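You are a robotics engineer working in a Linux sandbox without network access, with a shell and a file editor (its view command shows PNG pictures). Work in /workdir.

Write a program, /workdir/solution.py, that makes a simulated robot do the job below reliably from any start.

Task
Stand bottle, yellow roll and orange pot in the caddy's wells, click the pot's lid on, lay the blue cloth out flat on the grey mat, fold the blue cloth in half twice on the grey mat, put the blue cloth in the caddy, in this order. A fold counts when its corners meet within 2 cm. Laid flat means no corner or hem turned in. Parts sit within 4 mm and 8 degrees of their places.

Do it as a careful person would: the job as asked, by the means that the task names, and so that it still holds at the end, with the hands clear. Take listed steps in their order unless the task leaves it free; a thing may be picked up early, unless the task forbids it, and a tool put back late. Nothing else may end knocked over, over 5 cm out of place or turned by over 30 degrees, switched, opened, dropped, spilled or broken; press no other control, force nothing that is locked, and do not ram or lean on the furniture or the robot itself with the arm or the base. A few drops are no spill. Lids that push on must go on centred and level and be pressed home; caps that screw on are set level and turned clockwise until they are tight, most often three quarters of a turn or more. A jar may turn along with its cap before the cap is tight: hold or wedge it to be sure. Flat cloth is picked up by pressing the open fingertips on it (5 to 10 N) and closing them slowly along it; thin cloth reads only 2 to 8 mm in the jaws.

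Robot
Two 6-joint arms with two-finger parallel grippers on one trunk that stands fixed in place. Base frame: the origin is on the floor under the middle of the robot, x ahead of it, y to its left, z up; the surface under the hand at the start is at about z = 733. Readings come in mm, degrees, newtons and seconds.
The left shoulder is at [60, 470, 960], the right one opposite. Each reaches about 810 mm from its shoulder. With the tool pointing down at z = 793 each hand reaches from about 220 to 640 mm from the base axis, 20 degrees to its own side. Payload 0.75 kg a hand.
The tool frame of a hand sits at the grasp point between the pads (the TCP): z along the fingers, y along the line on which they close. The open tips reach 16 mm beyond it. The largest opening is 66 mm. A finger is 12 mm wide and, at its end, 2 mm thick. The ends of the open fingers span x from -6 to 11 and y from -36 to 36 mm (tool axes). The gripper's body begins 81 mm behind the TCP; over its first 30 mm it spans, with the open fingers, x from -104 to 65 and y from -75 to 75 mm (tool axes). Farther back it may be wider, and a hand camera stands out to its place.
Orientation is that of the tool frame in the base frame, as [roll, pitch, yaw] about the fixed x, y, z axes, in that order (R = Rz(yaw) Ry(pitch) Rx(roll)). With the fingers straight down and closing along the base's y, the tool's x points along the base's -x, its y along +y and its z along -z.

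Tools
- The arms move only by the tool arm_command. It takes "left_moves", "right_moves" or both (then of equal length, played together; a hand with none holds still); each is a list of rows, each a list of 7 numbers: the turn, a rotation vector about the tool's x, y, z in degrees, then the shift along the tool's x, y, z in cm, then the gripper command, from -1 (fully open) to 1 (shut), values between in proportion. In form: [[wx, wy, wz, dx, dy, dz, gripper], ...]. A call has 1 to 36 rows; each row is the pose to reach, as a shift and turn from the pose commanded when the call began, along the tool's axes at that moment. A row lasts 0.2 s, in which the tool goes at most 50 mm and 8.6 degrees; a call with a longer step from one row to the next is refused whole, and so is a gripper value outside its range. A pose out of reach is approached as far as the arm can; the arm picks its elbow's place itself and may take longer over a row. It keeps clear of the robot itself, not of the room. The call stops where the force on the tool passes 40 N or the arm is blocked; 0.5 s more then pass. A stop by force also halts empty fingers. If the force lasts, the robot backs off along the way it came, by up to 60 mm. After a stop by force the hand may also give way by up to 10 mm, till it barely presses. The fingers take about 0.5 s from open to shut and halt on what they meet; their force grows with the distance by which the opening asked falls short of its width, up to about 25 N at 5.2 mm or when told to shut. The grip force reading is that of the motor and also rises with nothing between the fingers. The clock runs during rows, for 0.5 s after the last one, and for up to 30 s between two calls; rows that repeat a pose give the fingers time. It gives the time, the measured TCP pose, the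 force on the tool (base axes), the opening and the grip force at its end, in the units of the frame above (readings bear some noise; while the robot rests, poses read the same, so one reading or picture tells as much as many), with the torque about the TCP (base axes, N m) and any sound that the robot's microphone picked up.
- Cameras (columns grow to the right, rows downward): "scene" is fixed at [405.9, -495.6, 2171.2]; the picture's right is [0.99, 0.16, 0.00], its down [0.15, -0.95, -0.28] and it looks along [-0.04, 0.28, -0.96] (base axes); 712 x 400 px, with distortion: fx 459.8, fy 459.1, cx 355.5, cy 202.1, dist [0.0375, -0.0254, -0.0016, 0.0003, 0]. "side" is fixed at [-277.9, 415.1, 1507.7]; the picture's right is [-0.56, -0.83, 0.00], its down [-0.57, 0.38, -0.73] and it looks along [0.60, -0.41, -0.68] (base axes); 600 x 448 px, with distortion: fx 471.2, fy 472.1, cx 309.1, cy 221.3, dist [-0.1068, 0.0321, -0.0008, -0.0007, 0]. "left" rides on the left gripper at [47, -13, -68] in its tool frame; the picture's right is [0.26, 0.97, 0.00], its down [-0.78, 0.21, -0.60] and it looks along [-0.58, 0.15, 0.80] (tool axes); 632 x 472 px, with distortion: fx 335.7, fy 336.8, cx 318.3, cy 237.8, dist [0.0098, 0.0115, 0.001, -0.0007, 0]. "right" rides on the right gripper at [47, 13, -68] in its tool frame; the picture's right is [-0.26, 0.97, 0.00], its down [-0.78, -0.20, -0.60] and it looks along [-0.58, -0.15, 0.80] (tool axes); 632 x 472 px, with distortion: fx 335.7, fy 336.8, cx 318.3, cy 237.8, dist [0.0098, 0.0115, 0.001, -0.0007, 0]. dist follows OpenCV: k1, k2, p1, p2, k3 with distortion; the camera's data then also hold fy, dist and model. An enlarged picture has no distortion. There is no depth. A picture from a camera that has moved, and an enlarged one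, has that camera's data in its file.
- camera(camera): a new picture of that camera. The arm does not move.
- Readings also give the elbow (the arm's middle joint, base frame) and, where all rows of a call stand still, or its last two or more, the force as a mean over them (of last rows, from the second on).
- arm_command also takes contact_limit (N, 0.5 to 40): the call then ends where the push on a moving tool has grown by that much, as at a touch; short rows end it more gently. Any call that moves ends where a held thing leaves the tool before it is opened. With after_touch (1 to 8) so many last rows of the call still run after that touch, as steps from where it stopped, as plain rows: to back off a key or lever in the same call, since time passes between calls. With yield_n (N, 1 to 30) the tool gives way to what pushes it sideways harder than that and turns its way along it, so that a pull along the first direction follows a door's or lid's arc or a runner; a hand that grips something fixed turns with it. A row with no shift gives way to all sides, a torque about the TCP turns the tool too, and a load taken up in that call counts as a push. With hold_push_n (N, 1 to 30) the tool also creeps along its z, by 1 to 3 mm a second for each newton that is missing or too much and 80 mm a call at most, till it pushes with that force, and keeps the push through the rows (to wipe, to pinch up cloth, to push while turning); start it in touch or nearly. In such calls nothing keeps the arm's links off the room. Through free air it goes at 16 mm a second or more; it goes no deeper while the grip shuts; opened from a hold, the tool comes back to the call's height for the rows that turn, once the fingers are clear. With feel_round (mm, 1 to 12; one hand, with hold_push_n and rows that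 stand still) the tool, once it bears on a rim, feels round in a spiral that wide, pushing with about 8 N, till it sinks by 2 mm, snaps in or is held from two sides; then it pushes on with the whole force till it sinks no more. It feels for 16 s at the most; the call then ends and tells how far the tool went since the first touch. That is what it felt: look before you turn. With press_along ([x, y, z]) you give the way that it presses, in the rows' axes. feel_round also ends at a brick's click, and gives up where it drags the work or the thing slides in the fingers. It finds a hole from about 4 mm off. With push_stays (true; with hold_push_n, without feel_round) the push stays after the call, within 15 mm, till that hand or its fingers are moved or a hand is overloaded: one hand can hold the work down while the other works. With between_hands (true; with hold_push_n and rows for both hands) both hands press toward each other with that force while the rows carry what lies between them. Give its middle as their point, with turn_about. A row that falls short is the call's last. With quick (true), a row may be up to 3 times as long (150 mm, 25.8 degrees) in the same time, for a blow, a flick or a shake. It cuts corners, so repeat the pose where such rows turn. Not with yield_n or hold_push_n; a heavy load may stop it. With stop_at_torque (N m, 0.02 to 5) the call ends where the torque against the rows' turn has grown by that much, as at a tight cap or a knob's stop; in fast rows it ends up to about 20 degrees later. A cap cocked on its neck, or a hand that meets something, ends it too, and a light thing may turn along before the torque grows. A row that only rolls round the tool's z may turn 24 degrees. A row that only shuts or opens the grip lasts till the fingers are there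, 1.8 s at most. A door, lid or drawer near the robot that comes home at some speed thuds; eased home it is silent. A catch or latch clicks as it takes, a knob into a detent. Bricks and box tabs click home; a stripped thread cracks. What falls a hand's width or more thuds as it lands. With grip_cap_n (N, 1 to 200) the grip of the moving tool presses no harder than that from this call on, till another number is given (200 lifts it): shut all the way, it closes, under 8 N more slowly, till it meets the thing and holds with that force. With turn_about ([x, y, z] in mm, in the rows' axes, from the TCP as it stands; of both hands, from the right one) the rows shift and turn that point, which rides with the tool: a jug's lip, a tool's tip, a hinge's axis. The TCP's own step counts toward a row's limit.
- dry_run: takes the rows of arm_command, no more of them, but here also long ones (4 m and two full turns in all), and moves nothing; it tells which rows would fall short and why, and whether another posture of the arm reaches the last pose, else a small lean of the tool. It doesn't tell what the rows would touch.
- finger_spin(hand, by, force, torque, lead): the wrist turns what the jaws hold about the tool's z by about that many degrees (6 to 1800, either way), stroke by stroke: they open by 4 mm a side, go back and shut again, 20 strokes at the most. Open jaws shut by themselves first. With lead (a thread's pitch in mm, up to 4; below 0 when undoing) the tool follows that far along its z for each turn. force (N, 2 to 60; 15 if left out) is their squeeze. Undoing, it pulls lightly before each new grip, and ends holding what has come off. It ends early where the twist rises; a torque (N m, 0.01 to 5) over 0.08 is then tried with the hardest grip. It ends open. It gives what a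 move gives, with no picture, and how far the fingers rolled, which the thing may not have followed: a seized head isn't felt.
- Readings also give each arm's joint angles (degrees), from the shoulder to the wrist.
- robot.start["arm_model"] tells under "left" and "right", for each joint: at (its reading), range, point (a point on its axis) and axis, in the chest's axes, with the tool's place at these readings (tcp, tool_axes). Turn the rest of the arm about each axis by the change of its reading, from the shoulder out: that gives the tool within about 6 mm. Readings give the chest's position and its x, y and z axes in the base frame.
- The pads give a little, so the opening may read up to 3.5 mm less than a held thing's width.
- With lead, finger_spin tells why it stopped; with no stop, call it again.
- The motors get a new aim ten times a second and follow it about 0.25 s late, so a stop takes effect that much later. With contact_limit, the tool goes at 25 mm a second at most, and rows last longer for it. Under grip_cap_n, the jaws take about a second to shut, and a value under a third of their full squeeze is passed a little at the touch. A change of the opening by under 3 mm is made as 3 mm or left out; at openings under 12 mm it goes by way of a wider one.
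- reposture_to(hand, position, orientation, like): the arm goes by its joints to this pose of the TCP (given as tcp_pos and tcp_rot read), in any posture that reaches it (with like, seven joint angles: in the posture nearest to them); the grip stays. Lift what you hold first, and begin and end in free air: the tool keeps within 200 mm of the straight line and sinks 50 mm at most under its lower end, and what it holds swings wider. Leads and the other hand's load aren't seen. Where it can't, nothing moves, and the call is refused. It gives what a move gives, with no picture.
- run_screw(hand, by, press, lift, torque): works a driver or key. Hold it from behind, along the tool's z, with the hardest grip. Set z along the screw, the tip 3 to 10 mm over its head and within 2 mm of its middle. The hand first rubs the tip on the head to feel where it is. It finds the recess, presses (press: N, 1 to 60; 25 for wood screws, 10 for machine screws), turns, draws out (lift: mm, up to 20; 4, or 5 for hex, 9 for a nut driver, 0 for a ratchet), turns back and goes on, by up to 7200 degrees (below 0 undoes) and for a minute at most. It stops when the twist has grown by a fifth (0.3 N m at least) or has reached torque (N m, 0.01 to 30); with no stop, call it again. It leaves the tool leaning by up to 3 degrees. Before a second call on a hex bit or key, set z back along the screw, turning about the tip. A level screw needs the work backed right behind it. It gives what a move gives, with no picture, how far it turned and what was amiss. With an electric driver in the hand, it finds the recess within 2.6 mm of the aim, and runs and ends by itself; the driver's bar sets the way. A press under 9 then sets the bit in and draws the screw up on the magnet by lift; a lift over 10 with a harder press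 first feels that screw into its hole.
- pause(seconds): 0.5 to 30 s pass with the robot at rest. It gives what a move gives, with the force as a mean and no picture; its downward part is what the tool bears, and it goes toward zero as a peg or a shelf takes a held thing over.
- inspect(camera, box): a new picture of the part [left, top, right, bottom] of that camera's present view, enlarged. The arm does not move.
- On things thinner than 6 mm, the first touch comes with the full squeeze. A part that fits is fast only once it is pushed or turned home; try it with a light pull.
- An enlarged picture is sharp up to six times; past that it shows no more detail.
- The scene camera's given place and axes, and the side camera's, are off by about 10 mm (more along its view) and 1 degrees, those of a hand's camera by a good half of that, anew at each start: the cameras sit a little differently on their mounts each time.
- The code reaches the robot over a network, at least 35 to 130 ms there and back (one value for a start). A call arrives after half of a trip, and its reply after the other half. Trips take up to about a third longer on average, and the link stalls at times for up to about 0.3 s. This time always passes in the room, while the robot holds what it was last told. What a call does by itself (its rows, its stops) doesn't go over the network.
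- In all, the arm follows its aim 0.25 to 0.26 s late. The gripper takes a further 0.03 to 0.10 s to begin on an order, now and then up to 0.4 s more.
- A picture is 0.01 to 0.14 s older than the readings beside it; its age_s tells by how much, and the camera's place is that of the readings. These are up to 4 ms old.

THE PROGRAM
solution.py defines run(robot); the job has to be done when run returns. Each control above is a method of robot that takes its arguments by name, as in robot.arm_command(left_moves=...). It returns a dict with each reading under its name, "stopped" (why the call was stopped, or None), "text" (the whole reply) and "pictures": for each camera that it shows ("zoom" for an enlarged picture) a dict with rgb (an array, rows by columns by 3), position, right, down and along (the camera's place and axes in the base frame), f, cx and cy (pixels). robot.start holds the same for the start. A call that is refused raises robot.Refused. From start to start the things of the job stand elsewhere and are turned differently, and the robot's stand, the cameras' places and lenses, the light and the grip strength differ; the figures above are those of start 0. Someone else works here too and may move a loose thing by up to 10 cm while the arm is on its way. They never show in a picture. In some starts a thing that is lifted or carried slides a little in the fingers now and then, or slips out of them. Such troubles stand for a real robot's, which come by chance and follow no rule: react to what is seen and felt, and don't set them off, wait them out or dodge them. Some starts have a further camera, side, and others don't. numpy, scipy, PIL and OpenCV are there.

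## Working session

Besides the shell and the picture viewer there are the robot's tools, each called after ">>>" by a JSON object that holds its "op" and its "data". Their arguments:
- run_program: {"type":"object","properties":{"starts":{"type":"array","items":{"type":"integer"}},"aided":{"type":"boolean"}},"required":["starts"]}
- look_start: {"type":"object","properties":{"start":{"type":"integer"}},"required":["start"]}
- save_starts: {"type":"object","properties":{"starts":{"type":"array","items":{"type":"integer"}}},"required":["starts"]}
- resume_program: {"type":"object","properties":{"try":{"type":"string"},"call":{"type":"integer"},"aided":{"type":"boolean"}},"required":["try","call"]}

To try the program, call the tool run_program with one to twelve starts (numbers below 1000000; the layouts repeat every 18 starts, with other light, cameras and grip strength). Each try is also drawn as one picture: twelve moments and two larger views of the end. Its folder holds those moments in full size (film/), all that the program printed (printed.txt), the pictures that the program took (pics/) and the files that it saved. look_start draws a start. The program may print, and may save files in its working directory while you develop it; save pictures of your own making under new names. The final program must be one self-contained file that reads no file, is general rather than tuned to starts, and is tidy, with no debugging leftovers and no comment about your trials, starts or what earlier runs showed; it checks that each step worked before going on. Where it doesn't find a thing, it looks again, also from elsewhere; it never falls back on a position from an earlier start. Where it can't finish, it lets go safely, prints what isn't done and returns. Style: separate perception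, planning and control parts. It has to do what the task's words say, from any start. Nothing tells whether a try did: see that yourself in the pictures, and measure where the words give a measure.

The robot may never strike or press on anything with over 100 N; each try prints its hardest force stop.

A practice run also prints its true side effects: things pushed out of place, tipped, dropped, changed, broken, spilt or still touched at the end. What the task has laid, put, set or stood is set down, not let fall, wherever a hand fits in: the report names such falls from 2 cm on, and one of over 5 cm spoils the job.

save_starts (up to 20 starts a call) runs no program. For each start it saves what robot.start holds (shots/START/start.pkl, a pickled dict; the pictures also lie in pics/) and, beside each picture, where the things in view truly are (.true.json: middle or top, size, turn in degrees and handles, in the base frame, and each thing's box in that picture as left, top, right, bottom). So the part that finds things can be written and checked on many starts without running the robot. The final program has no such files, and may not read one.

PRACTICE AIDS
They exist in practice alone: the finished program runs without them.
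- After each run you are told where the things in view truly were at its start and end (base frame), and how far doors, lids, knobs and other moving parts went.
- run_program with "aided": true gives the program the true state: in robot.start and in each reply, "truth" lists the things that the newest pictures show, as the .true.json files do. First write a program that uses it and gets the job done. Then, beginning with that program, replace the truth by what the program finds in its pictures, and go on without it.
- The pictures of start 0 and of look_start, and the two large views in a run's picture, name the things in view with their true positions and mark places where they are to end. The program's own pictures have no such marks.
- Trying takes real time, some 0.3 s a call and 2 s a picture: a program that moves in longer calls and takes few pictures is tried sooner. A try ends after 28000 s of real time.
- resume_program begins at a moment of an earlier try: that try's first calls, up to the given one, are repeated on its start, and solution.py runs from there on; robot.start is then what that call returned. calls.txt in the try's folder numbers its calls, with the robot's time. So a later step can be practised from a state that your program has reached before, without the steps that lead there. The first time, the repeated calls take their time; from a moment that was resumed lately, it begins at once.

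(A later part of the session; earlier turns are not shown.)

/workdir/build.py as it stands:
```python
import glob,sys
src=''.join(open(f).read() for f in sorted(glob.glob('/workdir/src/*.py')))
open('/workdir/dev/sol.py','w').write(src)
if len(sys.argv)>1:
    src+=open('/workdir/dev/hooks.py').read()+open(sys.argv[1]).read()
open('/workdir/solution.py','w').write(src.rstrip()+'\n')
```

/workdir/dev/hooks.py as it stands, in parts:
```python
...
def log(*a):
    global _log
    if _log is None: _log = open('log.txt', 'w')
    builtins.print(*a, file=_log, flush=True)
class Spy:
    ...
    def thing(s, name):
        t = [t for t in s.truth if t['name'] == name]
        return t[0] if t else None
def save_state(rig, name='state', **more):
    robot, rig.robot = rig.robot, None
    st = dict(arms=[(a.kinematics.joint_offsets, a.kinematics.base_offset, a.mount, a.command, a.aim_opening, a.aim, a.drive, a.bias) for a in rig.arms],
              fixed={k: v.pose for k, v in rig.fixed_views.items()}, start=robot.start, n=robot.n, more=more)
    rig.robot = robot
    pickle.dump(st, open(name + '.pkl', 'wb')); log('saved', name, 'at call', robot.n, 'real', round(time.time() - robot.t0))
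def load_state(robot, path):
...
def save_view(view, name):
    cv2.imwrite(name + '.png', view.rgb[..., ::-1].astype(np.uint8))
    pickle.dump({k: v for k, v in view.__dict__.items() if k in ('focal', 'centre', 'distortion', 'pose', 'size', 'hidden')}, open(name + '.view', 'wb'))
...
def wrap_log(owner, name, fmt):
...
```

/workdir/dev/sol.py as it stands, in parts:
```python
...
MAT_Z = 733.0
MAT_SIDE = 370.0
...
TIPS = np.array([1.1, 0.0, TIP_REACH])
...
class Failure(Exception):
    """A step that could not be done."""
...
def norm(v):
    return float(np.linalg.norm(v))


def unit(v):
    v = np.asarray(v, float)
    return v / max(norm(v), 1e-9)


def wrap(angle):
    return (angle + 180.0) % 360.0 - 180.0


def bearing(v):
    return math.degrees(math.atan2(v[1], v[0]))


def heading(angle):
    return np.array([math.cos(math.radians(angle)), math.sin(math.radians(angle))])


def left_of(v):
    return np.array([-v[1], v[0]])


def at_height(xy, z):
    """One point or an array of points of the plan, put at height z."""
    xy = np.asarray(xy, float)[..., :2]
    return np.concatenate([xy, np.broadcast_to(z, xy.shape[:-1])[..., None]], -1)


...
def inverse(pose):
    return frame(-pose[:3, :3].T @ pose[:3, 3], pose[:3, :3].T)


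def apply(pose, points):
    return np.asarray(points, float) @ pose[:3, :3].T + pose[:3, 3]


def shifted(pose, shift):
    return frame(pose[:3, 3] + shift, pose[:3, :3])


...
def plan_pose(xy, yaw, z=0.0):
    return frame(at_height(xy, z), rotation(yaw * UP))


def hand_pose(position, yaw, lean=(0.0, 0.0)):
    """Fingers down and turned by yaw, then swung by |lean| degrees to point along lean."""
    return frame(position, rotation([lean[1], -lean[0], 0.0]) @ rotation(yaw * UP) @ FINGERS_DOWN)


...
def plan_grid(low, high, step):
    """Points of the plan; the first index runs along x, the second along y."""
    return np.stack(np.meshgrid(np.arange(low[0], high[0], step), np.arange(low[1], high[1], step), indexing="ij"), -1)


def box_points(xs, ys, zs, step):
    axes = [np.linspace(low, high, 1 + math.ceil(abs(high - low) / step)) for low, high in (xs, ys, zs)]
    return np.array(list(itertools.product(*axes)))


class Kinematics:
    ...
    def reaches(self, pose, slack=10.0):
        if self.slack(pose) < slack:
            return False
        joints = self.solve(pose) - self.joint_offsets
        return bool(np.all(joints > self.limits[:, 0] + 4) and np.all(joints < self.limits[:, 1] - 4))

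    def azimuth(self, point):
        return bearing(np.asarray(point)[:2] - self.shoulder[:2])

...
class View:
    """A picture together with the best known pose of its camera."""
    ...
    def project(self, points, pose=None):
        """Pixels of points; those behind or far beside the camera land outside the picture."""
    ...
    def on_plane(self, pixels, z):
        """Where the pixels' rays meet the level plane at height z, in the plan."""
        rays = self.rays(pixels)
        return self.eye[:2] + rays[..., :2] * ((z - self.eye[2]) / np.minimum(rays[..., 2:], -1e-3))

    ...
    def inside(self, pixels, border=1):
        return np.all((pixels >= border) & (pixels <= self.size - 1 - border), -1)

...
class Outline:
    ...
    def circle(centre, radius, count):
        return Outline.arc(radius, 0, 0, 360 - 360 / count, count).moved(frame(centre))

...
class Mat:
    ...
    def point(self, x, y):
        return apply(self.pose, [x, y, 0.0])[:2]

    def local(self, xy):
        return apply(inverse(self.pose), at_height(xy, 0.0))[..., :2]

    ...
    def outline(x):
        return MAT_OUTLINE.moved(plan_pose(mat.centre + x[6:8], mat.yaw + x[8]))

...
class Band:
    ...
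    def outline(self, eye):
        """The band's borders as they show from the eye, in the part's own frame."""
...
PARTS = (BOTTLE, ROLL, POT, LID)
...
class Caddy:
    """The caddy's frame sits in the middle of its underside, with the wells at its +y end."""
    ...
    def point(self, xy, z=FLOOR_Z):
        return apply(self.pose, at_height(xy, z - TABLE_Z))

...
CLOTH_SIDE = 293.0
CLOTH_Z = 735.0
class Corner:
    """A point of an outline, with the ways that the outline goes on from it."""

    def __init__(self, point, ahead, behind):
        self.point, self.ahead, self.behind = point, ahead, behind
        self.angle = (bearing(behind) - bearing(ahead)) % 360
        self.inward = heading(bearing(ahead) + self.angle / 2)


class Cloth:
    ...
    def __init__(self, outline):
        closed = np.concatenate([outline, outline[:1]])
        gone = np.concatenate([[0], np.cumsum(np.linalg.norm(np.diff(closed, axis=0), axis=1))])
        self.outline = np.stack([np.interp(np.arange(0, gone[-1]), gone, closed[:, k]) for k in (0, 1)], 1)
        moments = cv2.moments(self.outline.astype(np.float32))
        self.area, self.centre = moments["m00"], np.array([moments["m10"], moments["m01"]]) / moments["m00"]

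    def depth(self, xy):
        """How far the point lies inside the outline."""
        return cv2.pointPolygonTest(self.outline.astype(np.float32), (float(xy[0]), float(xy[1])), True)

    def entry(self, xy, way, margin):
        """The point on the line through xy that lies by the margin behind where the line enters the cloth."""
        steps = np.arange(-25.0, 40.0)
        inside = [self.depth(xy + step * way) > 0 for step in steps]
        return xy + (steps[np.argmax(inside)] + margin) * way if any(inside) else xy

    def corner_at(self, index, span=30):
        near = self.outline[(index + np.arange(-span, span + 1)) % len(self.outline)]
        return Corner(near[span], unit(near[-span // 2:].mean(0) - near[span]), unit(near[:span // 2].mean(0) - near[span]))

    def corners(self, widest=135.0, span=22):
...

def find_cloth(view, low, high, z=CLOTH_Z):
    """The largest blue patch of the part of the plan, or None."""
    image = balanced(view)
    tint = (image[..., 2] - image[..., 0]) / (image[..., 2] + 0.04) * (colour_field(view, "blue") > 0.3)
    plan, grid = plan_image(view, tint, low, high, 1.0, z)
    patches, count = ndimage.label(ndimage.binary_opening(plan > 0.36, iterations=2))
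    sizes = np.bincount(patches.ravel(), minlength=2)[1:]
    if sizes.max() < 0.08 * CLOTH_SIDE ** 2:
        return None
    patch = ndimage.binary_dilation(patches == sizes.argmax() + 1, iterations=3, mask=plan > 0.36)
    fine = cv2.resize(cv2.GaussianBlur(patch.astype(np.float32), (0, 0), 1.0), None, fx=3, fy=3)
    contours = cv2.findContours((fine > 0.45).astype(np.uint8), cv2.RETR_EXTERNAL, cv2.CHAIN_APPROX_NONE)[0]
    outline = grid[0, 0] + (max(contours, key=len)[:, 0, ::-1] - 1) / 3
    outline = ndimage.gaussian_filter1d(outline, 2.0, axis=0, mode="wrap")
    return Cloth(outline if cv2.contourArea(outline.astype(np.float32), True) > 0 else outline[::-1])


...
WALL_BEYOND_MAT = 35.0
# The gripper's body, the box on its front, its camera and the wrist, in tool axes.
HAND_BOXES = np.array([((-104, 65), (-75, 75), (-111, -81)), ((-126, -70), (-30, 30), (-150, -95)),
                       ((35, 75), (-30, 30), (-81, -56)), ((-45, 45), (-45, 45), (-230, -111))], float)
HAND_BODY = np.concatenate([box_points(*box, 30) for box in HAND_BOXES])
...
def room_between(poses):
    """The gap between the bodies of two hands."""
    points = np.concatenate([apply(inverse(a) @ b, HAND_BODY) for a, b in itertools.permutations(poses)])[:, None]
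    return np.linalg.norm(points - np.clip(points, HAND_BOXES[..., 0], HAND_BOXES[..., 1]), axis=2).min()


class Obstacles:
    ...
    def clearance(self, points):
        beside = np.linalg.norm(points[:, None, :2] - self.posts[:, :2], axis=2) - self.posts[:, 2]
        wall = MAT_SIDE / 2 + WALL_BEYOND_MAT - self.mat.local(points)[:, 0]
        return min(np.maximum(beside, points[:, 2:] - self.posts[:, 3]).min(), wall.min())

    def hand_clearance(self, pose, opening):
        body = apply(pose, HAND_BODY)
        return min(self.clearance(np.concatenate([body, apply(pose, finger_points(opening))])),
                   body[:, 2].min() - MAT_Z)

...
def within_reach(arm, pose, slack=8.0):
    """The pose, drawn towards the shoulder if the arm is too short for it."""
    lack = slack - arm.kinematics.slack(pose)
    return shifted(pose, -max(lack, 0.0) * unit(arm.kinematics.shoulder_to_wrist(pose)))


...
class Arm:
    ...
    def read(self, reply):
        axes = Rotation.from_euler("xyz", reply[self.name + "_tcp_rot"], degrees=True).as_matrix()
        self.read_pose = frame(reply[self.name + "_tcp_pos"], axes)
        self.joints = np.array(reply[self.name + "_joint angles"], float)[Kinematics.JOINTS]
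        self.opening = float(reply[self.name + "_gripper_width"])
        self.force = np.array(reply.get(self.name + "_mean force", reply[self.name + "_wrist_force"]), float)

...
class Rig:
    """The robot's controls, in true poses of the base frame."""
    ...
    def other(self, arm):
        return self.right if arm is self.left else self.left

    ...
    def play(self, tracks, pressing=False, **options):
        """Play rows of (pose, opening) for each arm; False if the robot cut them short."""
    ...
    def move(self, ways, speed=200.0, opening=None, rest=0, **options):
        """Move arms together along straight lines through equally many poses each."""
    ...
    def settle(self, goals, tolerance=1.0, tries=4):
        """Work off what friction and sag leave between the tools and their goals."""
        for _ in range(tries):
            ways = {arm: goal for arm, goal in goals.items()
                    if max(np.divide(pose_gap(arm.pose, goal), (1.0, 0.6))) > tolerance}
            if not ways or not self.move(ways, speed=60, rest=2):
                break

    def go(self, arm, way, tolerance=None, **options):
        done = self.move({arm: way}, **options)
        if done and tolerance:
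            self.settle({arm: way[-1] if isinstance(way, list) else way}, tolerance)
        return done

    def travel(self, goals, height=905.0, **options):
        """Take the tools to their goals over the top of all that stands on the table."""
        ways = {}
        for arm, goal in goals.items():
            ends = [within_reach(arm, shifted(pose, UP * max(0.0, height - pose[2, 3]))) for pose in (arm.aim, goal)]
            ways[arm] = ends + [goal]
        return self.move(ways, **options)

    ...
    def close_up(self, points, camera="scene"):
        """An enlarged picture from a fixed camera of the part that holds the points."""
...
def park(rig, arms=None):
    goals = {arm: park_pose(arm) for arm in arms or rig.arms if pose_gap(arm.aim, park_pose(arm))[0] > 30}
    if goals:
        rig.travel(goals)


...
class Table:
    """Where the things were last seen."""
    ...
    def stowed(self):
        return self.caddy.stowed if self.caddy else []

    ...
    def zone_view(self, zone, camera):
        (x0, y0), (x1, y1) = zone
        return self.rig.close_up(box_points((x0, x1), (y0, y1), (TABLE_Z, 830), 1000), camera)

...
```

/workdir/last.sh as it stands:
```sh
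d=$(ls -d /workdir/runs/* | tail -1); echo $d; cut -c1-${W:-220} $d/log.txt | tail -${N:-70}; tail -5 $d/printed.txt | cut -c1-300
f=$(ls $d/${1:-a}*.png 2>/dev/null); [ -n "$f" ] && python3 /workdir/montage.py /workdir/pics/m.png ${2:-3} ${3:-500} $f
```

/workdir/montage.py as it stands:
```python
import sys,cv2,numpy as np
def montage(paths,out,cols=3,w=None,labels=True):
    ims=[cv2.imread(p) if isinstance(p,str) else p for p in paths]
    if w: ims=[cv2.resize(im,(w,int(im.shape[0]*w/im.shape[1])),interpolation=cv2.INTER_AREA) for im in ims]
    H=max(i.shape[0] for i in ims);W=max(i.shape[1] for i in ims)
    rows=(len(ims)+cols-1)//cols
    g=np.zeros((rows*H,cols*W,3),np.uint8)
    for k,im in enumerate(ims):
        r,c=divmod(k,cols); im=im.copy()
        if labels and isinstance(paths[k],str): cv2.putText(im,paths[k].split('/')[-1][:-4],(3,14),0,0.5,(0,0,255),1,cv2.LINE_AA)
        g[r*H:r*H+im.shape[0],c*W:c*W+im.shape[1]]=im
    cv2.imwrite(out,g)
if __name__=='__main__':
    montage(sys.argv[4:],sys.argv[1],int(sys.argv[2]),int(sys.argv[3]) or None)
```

View /workdir/pics/m.png

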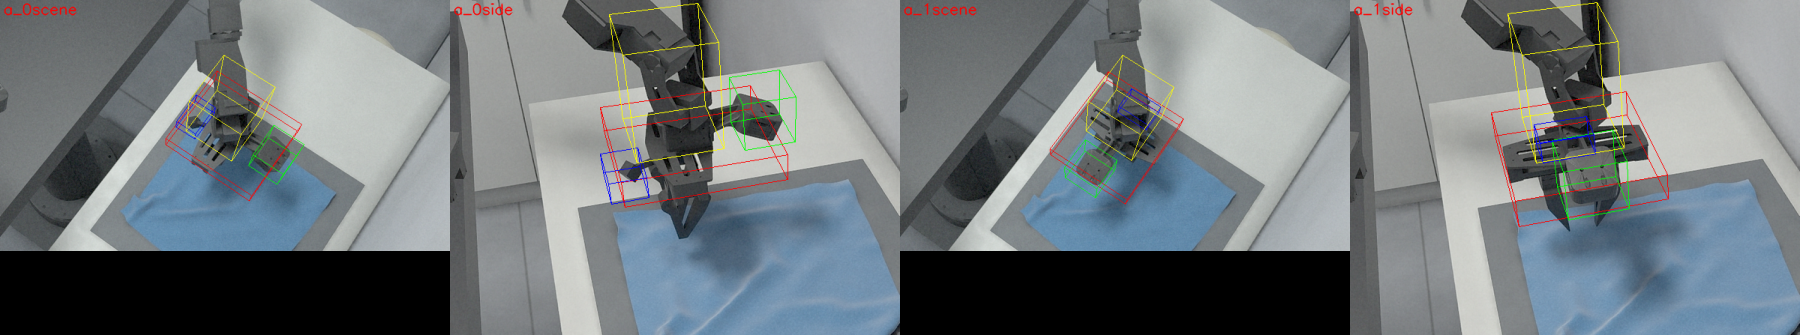

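```bash
cd /workdir; cp -r src src_bak1; python3 - <<'E'
import re
p='/workdir/src/40_planning.py';s=open(p).read()
s=s.replace('''# The gripper's body, the box on its front, its camera and the wrist, in tool axes.
HAND_BOXES = np.array([((-104, 65), (-75, 75), (-111, -81)), ((-126, -70), (-30, 30), (-150, -95)),
                       ((35, 75), (-30, 30), (-81, -56)), ((-45, 45), (-45, 45), (-230, -111))], float)''','''# The gripper's rail, the box on its front, its camera and the wrist, in tool axes.
HAND_BOXES = np.array([((-32, 32), (-75, 75), (-115, -78)), ((-126, -32), (-32, 32), (-150, -90)),
                       ((32, 73), (-30, 30), (-100, -56)), ((-45, 45), (-45, 45), (-230, -111))], float)''')
s=s.replace('''        beside = np.linalg.norm(points[:, None, :2] - self.posts[:, :2], axis=2) - self.posts[:, 2]
        wall = MAT_SIDE / 2 + WALL_BEYOND_MAT - self.mat.local(points)[:, 0]
        return min(np.maximum(beside, points[:, 2:] - self.posts[:, 3]).min(), wall.min())
''','''        beside = np.linalg.norm(points[:, None, :2] - self.posts[:, :2], axis=2) - self.posts[:, 2]
        return min(np.maximum(beside, points[:, 2:] - self.posts[:, 3]).min(), self.wall_clearance(points))

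    def wall_clearance(self, points):
        return MAT_SIDE / 2 + WALL_BEYOND_MAT - self.mat.local(points)[:, 0].max()
''')
open(p,'w').write(s)

p='/workdir/src/30_cloth_sight.py';s=open(p).read()
s=s.replace('''        self.area, self.centre = moments["m00"], np.array([moments["m10"], moments["m01"]]) / moments["m00"]
''','''        self.centre = np.array([moments["m10"], moments["m01"]]) / moments["m00"]
        self.spread = moments["m00"] / CLOTH_SIDE ** 2
''')
s=s.replace('''        return Corner(near[span], unit(near[-span // 2:].mean(0) - near[span]), unit(near[:span // 2].mean(0) - near[span]))
''','''        ahead, behind = (unit(part.mean(0) - near[span]) for part in (near[-span // 2:], near[:span // 2]))
        return Corner(index, near[span], ahead, behind)
''')
s=s.replace('''    def __init__(self, point, ahead, behind):
        self.point, self.ahead, self.behind = point, ahead, behind
''','''    def __init__(self, index, point, ahead, behind):
        self.index, self.point = index, point
''')
s=s.replace('''

def find_cloth(''','''
    def between(self, first, last):
        """The outline from one corner on to another."""
        return np.roll(self.outline, -first.index, 0)[:(last.index - first.index) % len(self.outline) + 1]

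    def ends(self):
        """The two points that lie farthest apart, the left one first."""
        some = self.outline[::2]
        gaps = np.linalg.norm(some[:, None] - some, axis=2)
        ends = [self.corner_at(2 * index) for index in np.unravel_index(gaps.argmax(), gaps.shape)]
        return sorted(ends, key=lambda end: -end.point[1])

    def line_near(self, start, end, within):
        """A point and the direction of the straight line that best fits the outline beside a stretch."""
        along, offsets = unit(end - start), self.outline - start
        beside = (np.abs(offsets @ along - norm(end - start) / 2) < norm(end - start) / 2)
        beside &= np.abs(offsets @ left_of(along)) < within
        if beside.sum() < 10:
            return start, along
        line = cv2.fitLine(self.outline[beside].astype(np.float32), cv2.DIST_HUBER, 1.5, 0.01, 0.01).ravel()
        return line[2:].astype(float), line[:2] * np.sign(line[:2] @ along)


def crossing(first, second):
    (a, along_a), (b, along_b) = first, second
    slant = along_a @ left_of(along_b)
    return a + along_a * ((b - a) @ left_of(along_b)) / slant if abs(slant) > 0.1 else (a + b) / 2


class Quad:
    """Four straight sides fitted to an outline; the corners run anticlockwise from the near right one."""

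    def __init__(self, cloth):
        self.cloth = cloth
        box = cv2.boxPoints(cv2.minAreaRect(cloth.outline.astype(np.float32))).astype(float)
        corners = np.array(sorted(box, key=lambda corner: (bearing(corner - box.mean(0)) + 180) % 360))
        self.corners = np.roll(corners, -corners.sum(1).argmin(), 0)
        for within in (45, 25, 15):
            lines = [cloth.line_near(a + 0.12 * (b - a), b + 0.12 * (a - b), within)
                     for a, b in map(self.side, range(4))]
            self.corners = np.array([crossing(lines[k - 1], lines[k]) for k in range(4)])
        self.corners = np.array([self._sharpened(k) for k in range(4)])
        self.lengths = np.array([norm(b - a) for a, b in map(self.side, range(4))])
        ways = [bearing(b - a) for a, b in map(self.side, range(4))]
        self.skew = max(abs(wrap(ways[k] - ways[k - 1] - 90)) for k in range(4))
        self.blunt = np.array([-cloth.depth(corner) for corner in self.corners])
        self.waviness = max(abs(cloth.depth(point)) for k in range(4) for point in np.linspace(*self.side(k), 21)[2:-2])

    def side(self, k):
        """Side 0 is the right one, 1 the far one, 2 the left one and 3 the near one."""
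        return self.corners[k % 4], self.corners[(k + 1) % 4]

    def _sharpened(self, k):
        """The corner where the ends of its two sides would meet, unless a part of it is missing."""
        corner = self.corners[k]
        ways = [unit(self.corners[(k + step) % 4] - corner) for step in (1, -1)]
        nearer = crossing(*[self.cloth.line_near(corner + 22 * way, corner + 75 * way, 15) for way in ways])
        return nearer if norm(nearer - corner) < 9 else corner


def find_cloth(''')
open(p,'w').write(s)
E
cat > src/45_cloth_planning.py <<'E'
# =============================================================================
# Planning: holds on the cloth
# =============================================================================

NEAREST_PINCH = 258.0
HEM_DEPTH = 20.0
CORNER_INSET = 14.0
SWEEP = 27.0
NO_PLAN = (np.inf, None)


def cheapest(plans):
    """Of (cost, plan) pairs, the one that costs least."""
    return min(plans, key=lambda plan: plan[0], default=NO_PLAN)


def tips_pose(tips, yaw, lean):
    pose = hand_pose(tips, yaw, lean)
    return shifted(pose, -pose[:3, :3] @ TIPS)


def holding_pose(arm, tips, yaw, lean, obstacles):
    """The hand with its tips at the point, leaning out as far as the arm's length and the wall ask."""
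    outward = heading(arm.kinematics.azimuth(tips))
    for more in range(0, 91, 2):
        pose = tips_pose(tips, yaw, lean + more * outward)
        if arm.kinematics.reaches(pose, 14) and obstacles.wall_clearance(apply(pose, HAND_BODY)) > 10:
            return pose
    return within_reach(arm, tips_pose(tips, yaw, lean + 60 * outward))


class Jaws:
    """How open fingertips stand on the cloth, closing along the given way.

    At a hem, the inner finger stays on the anchor while the outer one, which the roll
    sets lower, closes on it from off the cloth. Elsewhere both close on the anchor.
    """

    def __init__(self, anchor, way, opening, roll=0.0, at_hem=False):
        self.anchor, self.way, self.opening, self.roll, self.at_hem = anchor, way, opening, roll, at_hem

    def middle(self, opening):
        return self.anchor - self.at_hem * self.way * opening / 2

    def varied(self, attempt):
        roll = self.roll + self.at_hem * (0, -1.5, 1.5)[attempt % 3]
        return Jaws(self.anchor, self.way, self.opening + 5 * attempt, roll, self.at_hem)


class Pinch:
    """One hand's way of putting the jaws on the cloth."""

    def __init__(self, arm, jaws, yaw, lean):
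        self.arm, self.jaws, self.yaw, self.lean = arm, jaws, yaw, lean

    def pose(self, z=CLOTH_Z, shut=False):
        jaws = self.jaws
        return tips_pose(at_height(jaws.middle(0 if shut else jaws.opening), z), self.yaw,
                         self.lean * heading(self.yaw) + jaws.roll * jaws.way)

    def varied(self, attempt):
        return Pinch(self.arm, self.jaws.varied(attempt), self.yaw, self.lean)


def plan_pinch(arm, jaws, facing, obstacles, lean=0):
    """The cost and the pinch that the arm can make with these jaws, as near to that facing and lean as may be."""
    pinches = [(0.5 * abs(other - lean) + 0.25 * abs(wrap(yaw - facing)), Pinch(arm, jaws, yaw, other))
               for yaw in (bearing(jaws.way) + 90, bearing(jaws.way) - 90) for other in range(-36, 40, 3)]
    for cost, pinch in sorted(pinches, key=lambda plan: plan[0]):
        poses = (pinch.pose(CLOTH_Z - 6), pinch.pose(CLOTH_Z - 6, shut=True), pinch.pose(CLOTH_Z + 40))
        if (all(arm.kinematics.reaches(pose, 12) for pose in poses)
                and apply(poses[0], [0, 0, -60])[0] > NEAREST_PINCH
                and obstacles.hand_clearance(pinch.pose(), jaws.opening + 10) > 6):
            return cost, pinch
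    return NO_PLAN


def plan_hem_pinch(arm, cloth, point, along, obstacles, lean=0, depth=HEM_DEPTH, roll=2.5):
    """The cost and a pinch across the hem at the point, facing along it if it can."""
    inward = left_of(along) * np.sign(left_of(along) @ (cloth.centre - point))
    plans = []
    for turn in (0, 15, -15, 30, -30):
        way = heading(bearing(inward) + turn)
        jaws = Jaws(cloth.entry(point, way, depth), way, depth + 10, roll, at_hem=True)
        cost, pinch = plan_pinch(arm, jaws, bearing(along) + turn, obstacles, lean)
        plans.append((cost + 0.6 * abs(turn), pinch))
        if cheapest(plans)[0] < 9:
            break
    return cheapest(plans)


def plan_spot_pinch(arm, spot, facing, obstacles, lean=0):
    """The cost and a pinch on the cloth's face, facing that way if it can."""
    plans = []
    for turn in sorted(range(-80, 91, 20), key=abs):
        if 0.25 * abs(turn) < cheapest(plans)[0]:
            plans.append(plan_pinch(arm, Jaws(spot, heading(facing + turn + 90), 34.0), facing, obstacles, lean))
    return cheapest(plans)


def plan_pair(plan_left, plan_right):
    """The cost and the pinches of both hands, which lean in till they have room; each planner takes the lean."""
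    for lean in (3, 9, 18, 27):
        costs, pinches = zip(plan_left(lean), plan_right(lean))
        if not all(pinches):
            break
        if room_between([pinch.pose() for pinch in pinches]) > 12:
            return sum(costs) + 0.3 * lean, pinches
    return NO_PLAN


def plan_side_pinches(arms, cloth, ends, obstacles, insets=(CORNER_INSET, CORNER_INSET)):
    """The cost and pinches across a straight side of the cloth, by its two ends."""
    left, right = (0, 1) if ends[0][1] > ends[1][1] else (1, 0)
    along = unit(ends[right] - ends[left])
    return plan_pair(
        lambda lean: plan_hem_pinch(arms[0], cloth, ends[left] + insets[left] * along, along, obstacles, lean),
        lambda lean: plan_hem_pinch(arms[1], cloth, ends[right] - insets[right] * along, -along, obstacles, lean))


def plan_spot_pinches(arms, spots, obstacles):
    """The cost and pinches on two spots of the cloth's face."""
    def plan(left, right):
        return plan_pair(lambda lean: plan_spot_pinch(arms[0], left, bearing(right - left), obstacles, lean),
                         lambda lean: plan_spot_pinch(arms[1], right, bearing(left - right), obstacles, lean))
    left, right = sorted(spots, key=lambda spot: -spot[1])
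    return plan(left, right)


class Bar:
    """The edge by which one hand or both carry the cloth; its way is square to it."""

    def __init__(self, pinches, obstacles, way=None):
        self.pinches, self.obstacles = pinches, obstacles
        self.arms = [pinch.arm for pinch in pinches]
        first, last = pinches[0].jaws.anchor, pinches[-1].jaws.anchor
        self.middle, self.length = (first + last) / 2, norm(last - first)
        self.way = bearing(last - first) + 90 if way is None else way
        self.turns = [wrap(pinch.yaw - self.way) for pinch in pinches]
        self.lean = 0.0
        self.make_room()

    def make_room(self):
        """Lean the hands in as far as they need to keep clear of each other."""
        if len(self.arms) == 2:
            for self.lean in range(4, 41, 3):
                if room_between(self.poses(np.array([350.0, 0.0]), 850, 0).values()) > 14:
                    break

    def poses(self, middle, z, way, beyond=0.0):
        """The hands' poses, in a posture that also serves so far on along the way."""
        poses, shift = {}, at_height(beyond * heading(way), 0)
        for arm, turn in zip(self.arms, self.turns):
            inward = arm.side * heading(way - 90)
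            tips = at_height(middle - self.length / 2 * inward, z)
            lean = self.lean * (1.0 if arm.side > 0 else 0.4) * inward
            poses[arm] = shifted(holding_pose(arm, tips + shift, way + turn, lean, self.obstacles), -shift)
        return poses

    def landing(self, end, way, z=MAT_Z + 6):
        """The last two stops of a way that brings the held edge down at the end."""
        last = self.poses(end, z, way, SWEEP)
        return [{arm: shifted(pose, at_height(-14 * heading(way), 6)) for arm, pose in last.items()}, last]

    def lay_stops(self, end, way, drop, drag):
        """Stops that let the hanging cloth down, its lower edge trailing, till the held edge is at the end."""
        start, top = end - (drop + drag) * heading(way), MAT_Z + drop
        touching = start + (drag + 20) * heading(way)
        stops = [(start, top + 25), (start, top + 10), (touching, top - 20),
                 ((touching + end) / 2 - 5 * heading(way), (top + MAT_Z) / 2 - 6)]
        return [self.poses(xy, z, way) for xy, z in stops] + self.landing(end, way)


# =============================================================================
# Planning: spreading the cloth
# =============================================================================

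def flat_place(mat):
    """Where the middle of the spread cloth is to lie: within reach, and clear of the wall and the caddy."""
    return mat.point(np.clip(440 - mat.centre[0], -20, 8), 14)


def is_flat(quad):
    return (quad.lengths.min() > CLOTH_SIDE - 11 and quad.skew < 9 and quad.blunt.max() < 5.5
            and quad.waviness < 7 and quad.cloth.spread > 0.94)


def is_on_mat(cloth, mat):
    return np.abs(mat.local(cloth.outline)).max() < MAT_SIDE / 2


class Lay:
    """One turn at spreading: the cloth is pinched, hung up and laid down along a way."""

    def __init__(self, kind, pinches, end, way, drop, drag, longest=0.0):
        self.kind, self.pinches, self.end, self.way = kind, pinches, end, way
        self.drop, self.drag, self.longest = drop, drag, longest


class SpreadPlanner:
    """Chooses the next turn from the cloth's outline.

    Trailed by any point, a cloth ends in a true corner; trailed by that, it shows a diagonal.
    Laid by the diagonal it is a triangle, whose sides are hems. Laid by a hem it is spread.
    """

    def __init__(self, arms, mat):
        self.arms, self.mat = arms, mat
        self.last, self.best, self.stalled, self.misses = None, 0.0, 0, 0

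    def plan(self, cloth, obstacles):
        self.cloth, self.obstacles = cloth, obstacles
        if self.last == "side" and not self.misses:
            self.stalled = 0 if cloth.spread > self.best + 0.03 else self.stalled + (1 if cloth.spread > 0.85 else 3)
        self.best = max(self.best, cloth.spread)
        choices = []
        if self.stalled < 6 and self.misses < 3:
            if cloth.spread > 0.62:
                choices.append(self._by_side)
            if self.last == "diagonal":
                choices.append(self._by_apex)
            else:
                choices.append(self._by_diagonal)
        for choice in choices + [self._by_tip]:
            lay = choice()
            if lay:
                return lay
        raise Failure("the cloth lies out of both hands' reach")

    def note(self, lay, held):
        self.misses = 0 if held else self.misses + 1
        if held:
            self.last = lay.kind
            if lay.kind != "side":
                self.best, self.stalled = 0.0, 0

    def _flat_lay(self, pinches):
        end = flat_place(self.mat) + (CLOTH_SIDE / 2 - HEM_DEPTH - 3) * heading(self.mat.yaw)
        return pinches and Lay("side", pinches, end, self.mat.yaw, CLOTH_SIDE - HEM_DEPTH, 45, CLOTH_SIDE + 7)

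    def _by_side(self):
        """By the straight side that looks most like a whole hem."""
        cloth, plans = self.cloth, []
        for first, last in itertools.permutations(cloth.corners(150), 2):
            length, points = norm(last.point - first.point), cloth.between(first, last)
            along = unit(last.point - first.point)
            crooked = np.abs((points - first.point) @ left_of(along)).max()
            if 225 < length < CLOTH_SIDE + 20 and crooked < 30:
                insets = [CORNER_INSET if corner.angle < 115 else 8.0 for corner in (first, last)]
                cost, pinches = plan_side_pinches(self.arms, cloth, (first.point, last.point), self.obstacles, insets)
                doubt = sum(0.3 * max(abs(corner.angle - 90) - 15, 0) for corner in (first, last))
                doubt += 0.3 * abs(CLOTH_SIDE - length) + 0.7 * crooked + 0.25 * abs(wrap(bearing(along) + 90))
                plans.append((cost + doubt, pinches))
        return self._flat_lay(cheapest(plans)[1])

    def _by_apex(self):
        """By one end of the triangle and the upper layer at its apex."""
        cloth, ends = self.cloth, self.cloth.ends()
        heights = np.abs((cloth.outline - ends[0].point) @ left_of(unit(ends[1].point - ends[0].point)))
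        apex = cloth.outline[heights > heights.max() - 12].mean(0)
        spot = apex + (36 + 6 * self.misses) * unit(cloth.centre - apex)
        plans = [plan_spot_pinches(self.arms, (end.point + 22 * end.inward, spot), self.obstacles) for end in ends]
        return self._flat_lay(cheapest(plans)[1])

    def _by_diagonal(self):
        ends = self.cloth.ends()
        if norm(ends[0].point - ends[1].point) < 350:
            return None
        spots = [end.point + (22 + 5 * self.misses) * end.inward for end in ends]
        pinches = plan_spot_pinches(self.arms, spots, self.obstacles)[1]
        end = np.array([500.0, flat_place(self.mat)[1] + 55])
        return pinches and Lay("diagonal", pinches, end, 0.0, 200, 45, 375)

    def _by_tip(self):
        """By the sharpest tip on the right; the right hand only brings the cloth into the left one's reach."""
        cloth = self.cloth
        tips = cloth.corners() + [cloth.corner_at(index) for index in range(0, len(cloth.outline), 80)]
        tips.sort(key=lambda tip: tip.angle + 0.4 * tip.point[1])
        for arm in self.arms:
            plans = (plan_spot_pinch(arm, tip.point + (22 + 4 * self.misses) * tip.inward, bearing(tip.inward),
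                                     self.obstacles)[1] for tip in tips)
            pinches = list(itertools.islice(filter(None, plans), 1 + self.misses // 2))
            if pinches and arm.side > 0:
                return Lay("tip", pinches[-1:], np.array([400.0, min(self.mat.centre[1] + 370, 360)]), 90.0, 380, 15)
            if pinches:
                return Lay("tip", pinches[-1:], np.array([400.0, self.mat.centre[1] + 60]), 90.0, 200, 0)
        return None


E
cat > src/80_cloth.py <<'E'
# =============================================================================
# Control: holding the cloth
# =============================================================================

class ClothHands:
    """Pinching, carrying, stretching and letting go of the cloth."""

    PRESS = 8.0

    def __init__(self, rig):
        self.rig = rig

    @staticmethod
    def holds(arm):
        return arm.aim_opening < 1 and arm.opening > 0.8

    def _pinch(self, pinches, travel_height):
        rig, opening = self.rig, pinches[0].jaws.opening
        rig.travel({p.arm: p.pose(CLOTH_Z + 40) for p in pinches}, height=travel_height, opening=opening)
        rig.settle({p.arm: p.pose(CLOTH_Z + 16) for p in pinches}, 1.5)
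        rig.move({p.arm: p.pose(CLOTH_Z + 5) for p in pinches}, speed=40, pressing=True)
        rig.play({p.arm: [(p.arm.aim, opening)] * 8 for p in pinches}, hold_push_n=self.PRESS)
        for rows in (9, 4, 4):
            tracks = {p.arm: [(shifted(p.arm.aim, at_height(p.jaws.middle(width) - p.jaws.middle(p.arm.opening), 0)), width)
                              for width in np.linspace(p.arm.opening, 0, rows + 1)[1:]] for p in pinches}
            if rig.play(tracks, hold_push_n=self.PRESS):
                break
        rig.move({p.arm: p.pose(CLOTH_Z + 18, shut=True) for p in pinches}, speed=60, opening=0, rest=1)

    def pinch(self, pinches, attempts=3):
        """Take hold with each hand; where one of them can't, all let go."""
        for attempt in range(attempts):
            self._pinch([p.varied(attempt) for p in pinches if not self.holds(p.arm)], 0.0 if attempt else 880.0)
            if all(self.holds(p.arm) for p in pinches):
                return True
        for p in pinches:
            if self.holds(p.arm):
                self.rig.go(p.arm, p.pose(CLOTH_Z + 4, shut=True), speed=60, pressing=True)
                self.release([p.arm], bearing(-p.jaws.way))
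        return False

    def carry(self, stops, speed=150.0, **options):
        """Go through stops that give a pose for each arm; whether the hands still hold the cloth."""
        arms = list(stops[0])
        if not self.rig.move({arm: [stop[arm] for stop in stops] for arm in arms}, speed=speed, rest=1, **options):
            self.rig.move(stops[-1], speed=speed, rest=1, **options)
        return all(map(self.holds, arms))

    def stretch(self, bar, middle, z, way, longest):
        """Draw the hands apart till the cloth holds them back, and leave the bar just that long."""
        rig, step, reached = self.rig, 7.0, None
        while bar.length < longest:
            bar.length += step
            rig.move(bar.poses(middle, z, way), speed=60, rest=1, pressing=True)
            before, reached = reached, norm(rig.left.tips - rig.right.tips)
            if before is not None and reached - before < 0.45 * step:
                bar.length = reached - 1.0
                break
        bar.make_room()

    def release(self, arms, way, opening=26.0):
        """Open so that the fingers sweep the held hem on along the way, then lift them off."""
        steps = [(width / 2, 0, width) for width in (8, 16, opening, opening)]
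        steps += [(out, up, opening) for out, up in ((SWEEP - 6, 2), (SWEEP, 14), (SWEEP, 45))]
        self.rig.play({arm: [(within_reach(arm, shifted(arm.aim, at_height(out * heading(way), up))), width)
                             for out, up, width in steps] for arm in arms}, pressing=True)

    def lay(self, lay, obstacles):
        """Pinch the cloth, hang it up and lay it down; False if it couldn't be pinched."""
        if not self.pinch(lay.pinches, 2 if len(lay.pinches) == 2 else 1):
            return False
        way = None if len(lay.pinches) == 2 else lay.pinches[0].yaw + 150
        bar = Bar(lay.pinches, obstacles, way)
        start, top = lay.end - (lay.drop + lay.drag) * heading(lay.way), MAT_Z + lay.drop + 25
        half_turned = bar.way + wrap(lay.way - bar.way) / 2
        held = self.carry([bar.poses(bar.middle, 880, bar.way), bar.poses((bar.middle + start) / 2, top, half_turned),
                           bar.poses(start, top, lay.way)], speed=200)
        if held and len(bar.arms) == 2:
            self.stretch(bar, start, top, lay.way, lay.longest)
        self.carry(bar.lay_stops(lay.end, lay.way, lay.drop, lay.drag), pressing=True)
        self.release(bar.arms, lay.way)
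        return True


# =============================================================================
# Control: spreading, folding and stowing the cloth
# =============================================================================

class ClothWork:
    def __init__(self, rig, table):
        self.rig, self.table, self.mat, self.hands = rig, table, table.mat, ClothHands(rig)

    def look(self):
        """With the arms out of the way, find the cloth and the caddy."""
        rig, mat = self.rig, self.mat
        park(rig)
        self.table.cloth_posts = []
        low, high = np.array([205, mat.centre[1] - 330]), mat.centre + (MAT_SIDE / 2 + WALL_BEYOND_MAT, 480)
        for camera in rig.fixed_views:
            cloth = find_cloth(self.table.zone_view((low, high), camera), low, high)
            if cloth:
                low, high = cloth.outline.min(0) - 30, cloth.outline.max(0) + 30
                view = rig.close_up(box_points((low[0], high[0]), (low[1], high[1]), (CLOTH_Z, CLOTH_Z), 1000), camera)
                return find_cloth(view, low, high) or cloth
        raise Failure("the cloth was not found")

    def spread(self, turns=30):
        planner = SpreadPlanner(self.rig.arms, self.mat)
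        for _ in range(turns):
            cloth = self.look()
            if cloth.spread > 0.9 and is_flat(Quad(cloth)) and is_on_mat(cloth, self.mat):
                return Quad(cloth)
            obstacles = self.table.obstacles()
            lay = planner.plan(cloth, obstacles)
            planner.note(lay, self.hands.lay(lay, obstacles))
        raise Failure("the cloth could not be laid flat")


E
cat > dev/cw.py <<'E'
def true_corners(rig, mat):
    c = rig.robot.thing('blue cloth') if rig.robot.truth else None
    if not c: return None, None
    m = [t for t in rig.robot.start['truth'] if t['name'] == 'grey mat'][0]
    return apply(mat.pose @ inverse(plan_pose(m['top'], 0)), c['own_corners']), c['lies_open']
SHOT = {}
def watch_cloth(rig, mat):
    g = globals(); g['print'] = lambda *a: log(rig.robot.n, *a); n = itertools.count(); old = find_cloth
    def fc(view, low, high, *a, **k):
        r = old(view, low, high, *a, **k)
        if high[1] - low[1] > 700 and r: SHOT['wide'] = view; return r
        name = '%03d' % rig.robot.n; save_view(view, 'v_' + name); SHOT['name'] = name
        lo, hi = np.array([215, mat.centre[1]-230]), np.array([mat.centre[0]+225, mat.centre[1]+470]); P = plan_grid(lo, hi, 1.0); im = 0
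        for v in (SHOT.get('wide', view), view):
            px = v.project(at_height(P, 735)).astype(np.float32); part = cv2.remap(v.rgb, px[...,0], px[...,1], cv2.INTER_CUBIC)
            im = np.where(v.inside(px)[..., None], part, im)
        im = np.ascontiguousarray(im[::-1, ::-1, ::-1]).clip(0,255).astype(np.uint8); U = lambda q: (int(hi[1]-q[1]), int(hi[0]-q[0])); SHOT['U'] = U
        C, op = true_corners(rig, mat)
        if C is not None:
            for k_, q in enumerate(C):
                u = U(view.on_plane(view.project(q), 735)); cv2.circle(im, u, 2, (0,0,255), -1); cv2.putText(im, 'ABCD'[k_], (u[0]+4,u[1]-4), 0, .6, (0,0,255), 2)
        if mat.centre[1] > -900 and r is not None and r.outline[:,1].max() < mat.centre[1]+225:
            im = im[:, 245:]; U0 = U; SHOT['U'] = lambda q: (U0(q)[0]-245, U0(q)[1]); im = np.ascontiguousarray(im)
        SHOT['im'] = im; cv2.imwrite('a_' + name + '.png', im)
        t = ''
        if r:
            q = Quad(r); t = 'spread %.2f diam %.0f' % (r.spread, norm(np.subtract(*[e.point for e in r.ends()])))
            if r.spread > .75 or SHOT.get('folding'): t += ' len %s skew %.0f blunt %s wav %.1f c %s' % (q.lengths.round(), q.skew, q.blunt, q.waviness, (q.corners.mean(0)-mat.centre).round())
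        if C is not None and SHOT.get('folding'): t += ' gaps %s' % np.array([norm(a-b) for a, b in itertools.combinations(C, 2)]).round()
        log('LOOK', name, op, t, *([C.astype(int).tolist()] if SHOT.get('folding') and C is not None else []))
        return r
    g['find_cloth'] = fc
    def mark(pinches):
        if 'im' not in SHOT: return
        for p in pinches:
            j = p.jaws; a, b = (SHOT['U'](j.middle(j.opening) + s*j.way*j.opening/2) for s in (1, -1)); cv2.line(SHOT['im'], a, b, (0,255,255) if p.arm.side > 0 else (0,255,0), 2)
        cv2.imwrite('a_' + SHOT['name'] + '.png', SHOT['im'])
    def pn(r, h, ps, *a):
        mark(ps); return [(p.arm.name[0], 'hem' if p.jaws.at_hem else 'spot', 'roll', float(p.jaws.roll), 'yaw', round(p.yaw), 'lean', p.lean, '->', p.arm.opening) for p in ps]
    wrap_log(ClothHands, '_pinch', pn)
    wrap_log(SpreadPlanner, 'plan', lambda r, s, *a: (r.kind, len(r.pinches), 'stalled', s.stalled))
    wrap_log(ClothHands, 'stretch', lambda r, h, bar, *a: ('%.0f' % bar.length, 'lean', bar.lean))
    wrap_log(ClothHands, 'carry', lambda r, h, *a: None if r else ('LOST', rig.left.opening, rig.right.opening))
def resume(robot, path):
    rig, more = load_state(robot, path); mat = Mat(*more['mat']); table = Table(rig, mat); table.caddy = Caddy(more['caddy'], PARTS)
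    watch_cloth(rig, mat); return rig, mat, table, ClothWork(rig, table)
def keep_state(rig, table, name): save_state(rig, name, mat=(table.mat.centre, table.mat.yaw), caddy=table.caddy.pose)
def side_shot(rig, name, pts, cam='side'):
    if cam in rig.fixed_views: save_view(rig.close_up(pts, cam), 'a_%03d' % rig.robot.n + name)
def near_shot(rig, p, r=100, name='s', cam='side'):
    side_shot(rig, name, box_points((p[0]-r,p[0]+r),(p[1]-r,p[1]+r),(max(p[2]-r*1.4,733),p[2]+r/4),1000), cam)
E
cat > dev/e31.py <<'E'
exec(open('/workdir/dev/cw.py').read())
def run(robot):
    rig,mat,table,work=resume(robot,'/workdir/runs/022_start2/stowed.pkl')
    try: work.spread(10)
    except Failure as e: log('FAIL',e)
    keep_state(rig,table,'flat')
E
python3 build.py dev/e31.py; grep -n "def load_view_" dev/*.py | head -2
cat > dev/t32.py <<'E'
import sys,pickle,glob,time
exec(open('/workdir/dev/sol.py').read());exec(open('/workdir/dev/hooks.py').read())
def load_view_(name):
    v=View.__new__(View);v.__dict__.update(pickle.load(open(name+'.view','rb')));v.rgb=cv2.imread(name+'.png')[...,::-1].astype(np.float32);v.fields={};return v
st=pickle.load(open('/workdir/runs/022_start2/stowed.pkl','rb'))
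class R: start=st['start']
rig=Rig(R());mat=Mat(*st['more']['mat']);table=Table(rig,mat);table.caddy=Caddy(st['more']['caddy'],PARTS);ob=table.obstacles()
for f,last in (('023_start2/v_0',None),('024_start2/v_3','diagonal'),('029_start2/v_11','side'),('029_start2/v_21','side'),('033_start2/v_03','side'),('033_start2/v_13','side'),('033_start2/v_23','side'),('033_start2/v_33','side')):
    c=find_cloth(load_view_('/workdir/runs/'+f),np.array([205,-300]),np.array([700,500]));q=Quad(c);t=time.time()
    P=SpreadPlanner(rig.arms,mat);P.last=last;l=P.plan(c,ob);b=Bar(l.pinches,ob,None if len(l.pinches)==2 else 0);b.lay_stops(l.end,l.way,l.drop,l.drag)
    print(f,'%.2f'%c.spread,q.lengths.round(),round(q.skew),q.blunt,round(q.waviness,1),is_flat(q),l.kind,[(p.jaws.anchor.round(),round(p.yaw),p.lean) for p in l.pinches],b.lean,'%.1fs'%(time.time()-t))
E
python3 dev/t32.py
```

```text
dev/cl3.py:5:def load_view_(name):
dev/cl4.py:18:def load_view_(name):
023_start2/v_0 0.17 [124. 160.  45. 257.] 56 [20.6 -6.1  4.8 -0.1] 22.8 False tip [(array([602., 268.]), 84, 0)] 0.0 0.0s
024_start2/v_3 0.51 [243.  83. 244. 425.] 51 [ 9.7  1.   3.1 20.7] 7.3 False side [(array([424.,  10.]), -132, 18), (array([ 279., -151.]), 48, 18)] 19 0.0s
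029_start2/v_11 0.87 [297. 250. 243. 305.] 15 [12.6 11.   0.9  5.9] 8.9 False side [(array([330., 135.]), -88, 3), (array([ 338., -128.]), 92, 3)] 4 0.1s
029_start2/v_21 0.95 [274. 292. 293. 281.] 3 [ 6.4 28.8  4.  -0.3] 10.0 False side [(array([351., 162.]), -93, 9), (array([340., -80.]), 87, 9)] 10 0.2s
033_start2/v_03 0.99 [292. 282. 295. 292.] 3 [15.9  5.2  3.4  0.2] 6.7 False side [(array([328., 145.]), -87, 9), (array([341., -95.]), 93, 9)] 10 0.1s
033_start2/v_13 1.01 [295. 291. 298. 296.] 1 [1.8 2.8 7.3 4.4] 3.4 False side [(array([335., 127.]), -87, 18), (array([ 347., -137.]), 93, -9)] 4 0.2s
033_start2/v_23 1.01 [296. 292. 295. 293.] 1 [ 3.2  2.3  6.9 10.3] 3.9 False side [(array([341., 132.]), -90, 3), (array([ 347., -136.]), 90, -3)] 4 0.3s
033_start2/v_33 0.36 [144. 152. 278. 252.] 91 [25.  14.2 -0.6 17.6] 13.3 False tip [(array([562., 128.]), -166, -9)] 0.0 0.0s
```

>>> {"op": "resume_program", "data": {"try": "022_start2", "call": 489, "aided": true}}

```text
start 2: the program ran to its end; ended at 693 s after 84 calls; force stops 0; side effects: none; picture: runs/035_start2/film.png
truly, at the start (base frame, mm): caddy middle [476.0, -285.0, 745.0], turned 93.0 degrees; small cleaner bottle middle [351.0, 305.0, 782.0], turned 11.0 degrees; bag roll middle [495.0, 275.0, 772.0], turned 150.0 degrees; shard pot middle [299.0, 460.0, 760.0], turned 9.0 degrees; shard pot lid middle [477.0, 379.0, 743.0], turned 96.0 degrees; blue cloth middle [643.0, 373.0, 747.0], its own corners [[682.0, 446.0, 731.0], [636.0, 381.0, 731.0], [554.0, 298.0, 731.0], [687.0, 349.0, 731.0]], 20% lying open; grey mat top [475.0, 29.0, 733.0], turned -90.0 degrees; caddy top [511.0, -283.0, 734.0], turned 93.0 degrees
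truly, at the end (base frame, mm): caddy middle [476.0, -283.0, 745.0], turned 92.0 degrees; small cleaner bottle middle [381.0, -357.0, 786.0], turned 50.0 degrees; bag roll middle [376.0, -209.0, 776.0], turned 84.0 degrees; shard pot middle [377.0, -281.0, 764.0], turned -44.0 degrees; shard pot lid middle [377.0, -281.0, 801.0], turned 94.0 degrees; blue cloth middle [457.0, 40.0, 735.0], its own corners [[604.0, -101.0, 745.0], [324.0, -106.0, 738.0], [301.0, 184.0, 740.0], [598.0, 183.0, 736.0]], 97% lying open; grey mat top [475.0, 29.0, 733.0], turned -90.0 degrees; caddy top [511.0, -282.0, 734.0], turned 92.0 degrees
```

```bash
cd /workdir; W=170 bash last.sh a 4 450
```

```text
/workdir/runs/035_start2
LOOK 492 0.2 spread 0.18 diam 248
     .plan tip 1 stalled 0
     ._pinch ('l', 'spot', 'roll', 0.0, 'yaw', 84, 'lean', 0, '->', 2.0)
LOOK 507 0.33 spread 0.32 diam 335
     .plan tip 1 stalled 0
     ._pinch ('l', 'spot', 'roll', 0.0, 'yaw', 88, 'lean', 0, '->', 2.0)
LOOK 520 0.39 spread 0.38 diam 349
     .plan tip 1 stalled 0
     ._pinch ('l', 'spot', 'roll', 0.0, 'yaw', -237, 'lean', 0, '->', 2.7)
LOOK 533 0.33 spread 0.31 diam 371
     .plan diagonal 2 stalled 0
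     ._pinch ('l', 'spot', 'roll', 0.0, 'yaw', -84, 'lean', 3, '->', 2.4) ('r', 'spot', 'roll', 0.0, 'yaw', -264, 'lean', 21, '->', 2.2)
     .stretch 376 lean 4
LOOK 555 0.57 spread 0.56 diam 418
     .plan side 2 stalled 0
     ._pinch ('l', 'spot', 'roll', 0.0, 'yaw', -53, 'lean', 9, '->', 1.9) ('r', 'spot', 'roll', 0.0, 'yaw', -233, 'lean', 9, '->', 2.4)
     .stretch 252 lean 7
LOOK 573 0.97 spread 0.98 diam 415 len [287. 282. 297. 296.] skew 4 blunt [5.2 1.3 3.2 0.7] wav 3.5 c [-17.  13.]
saved flat at call 573 real 470
```

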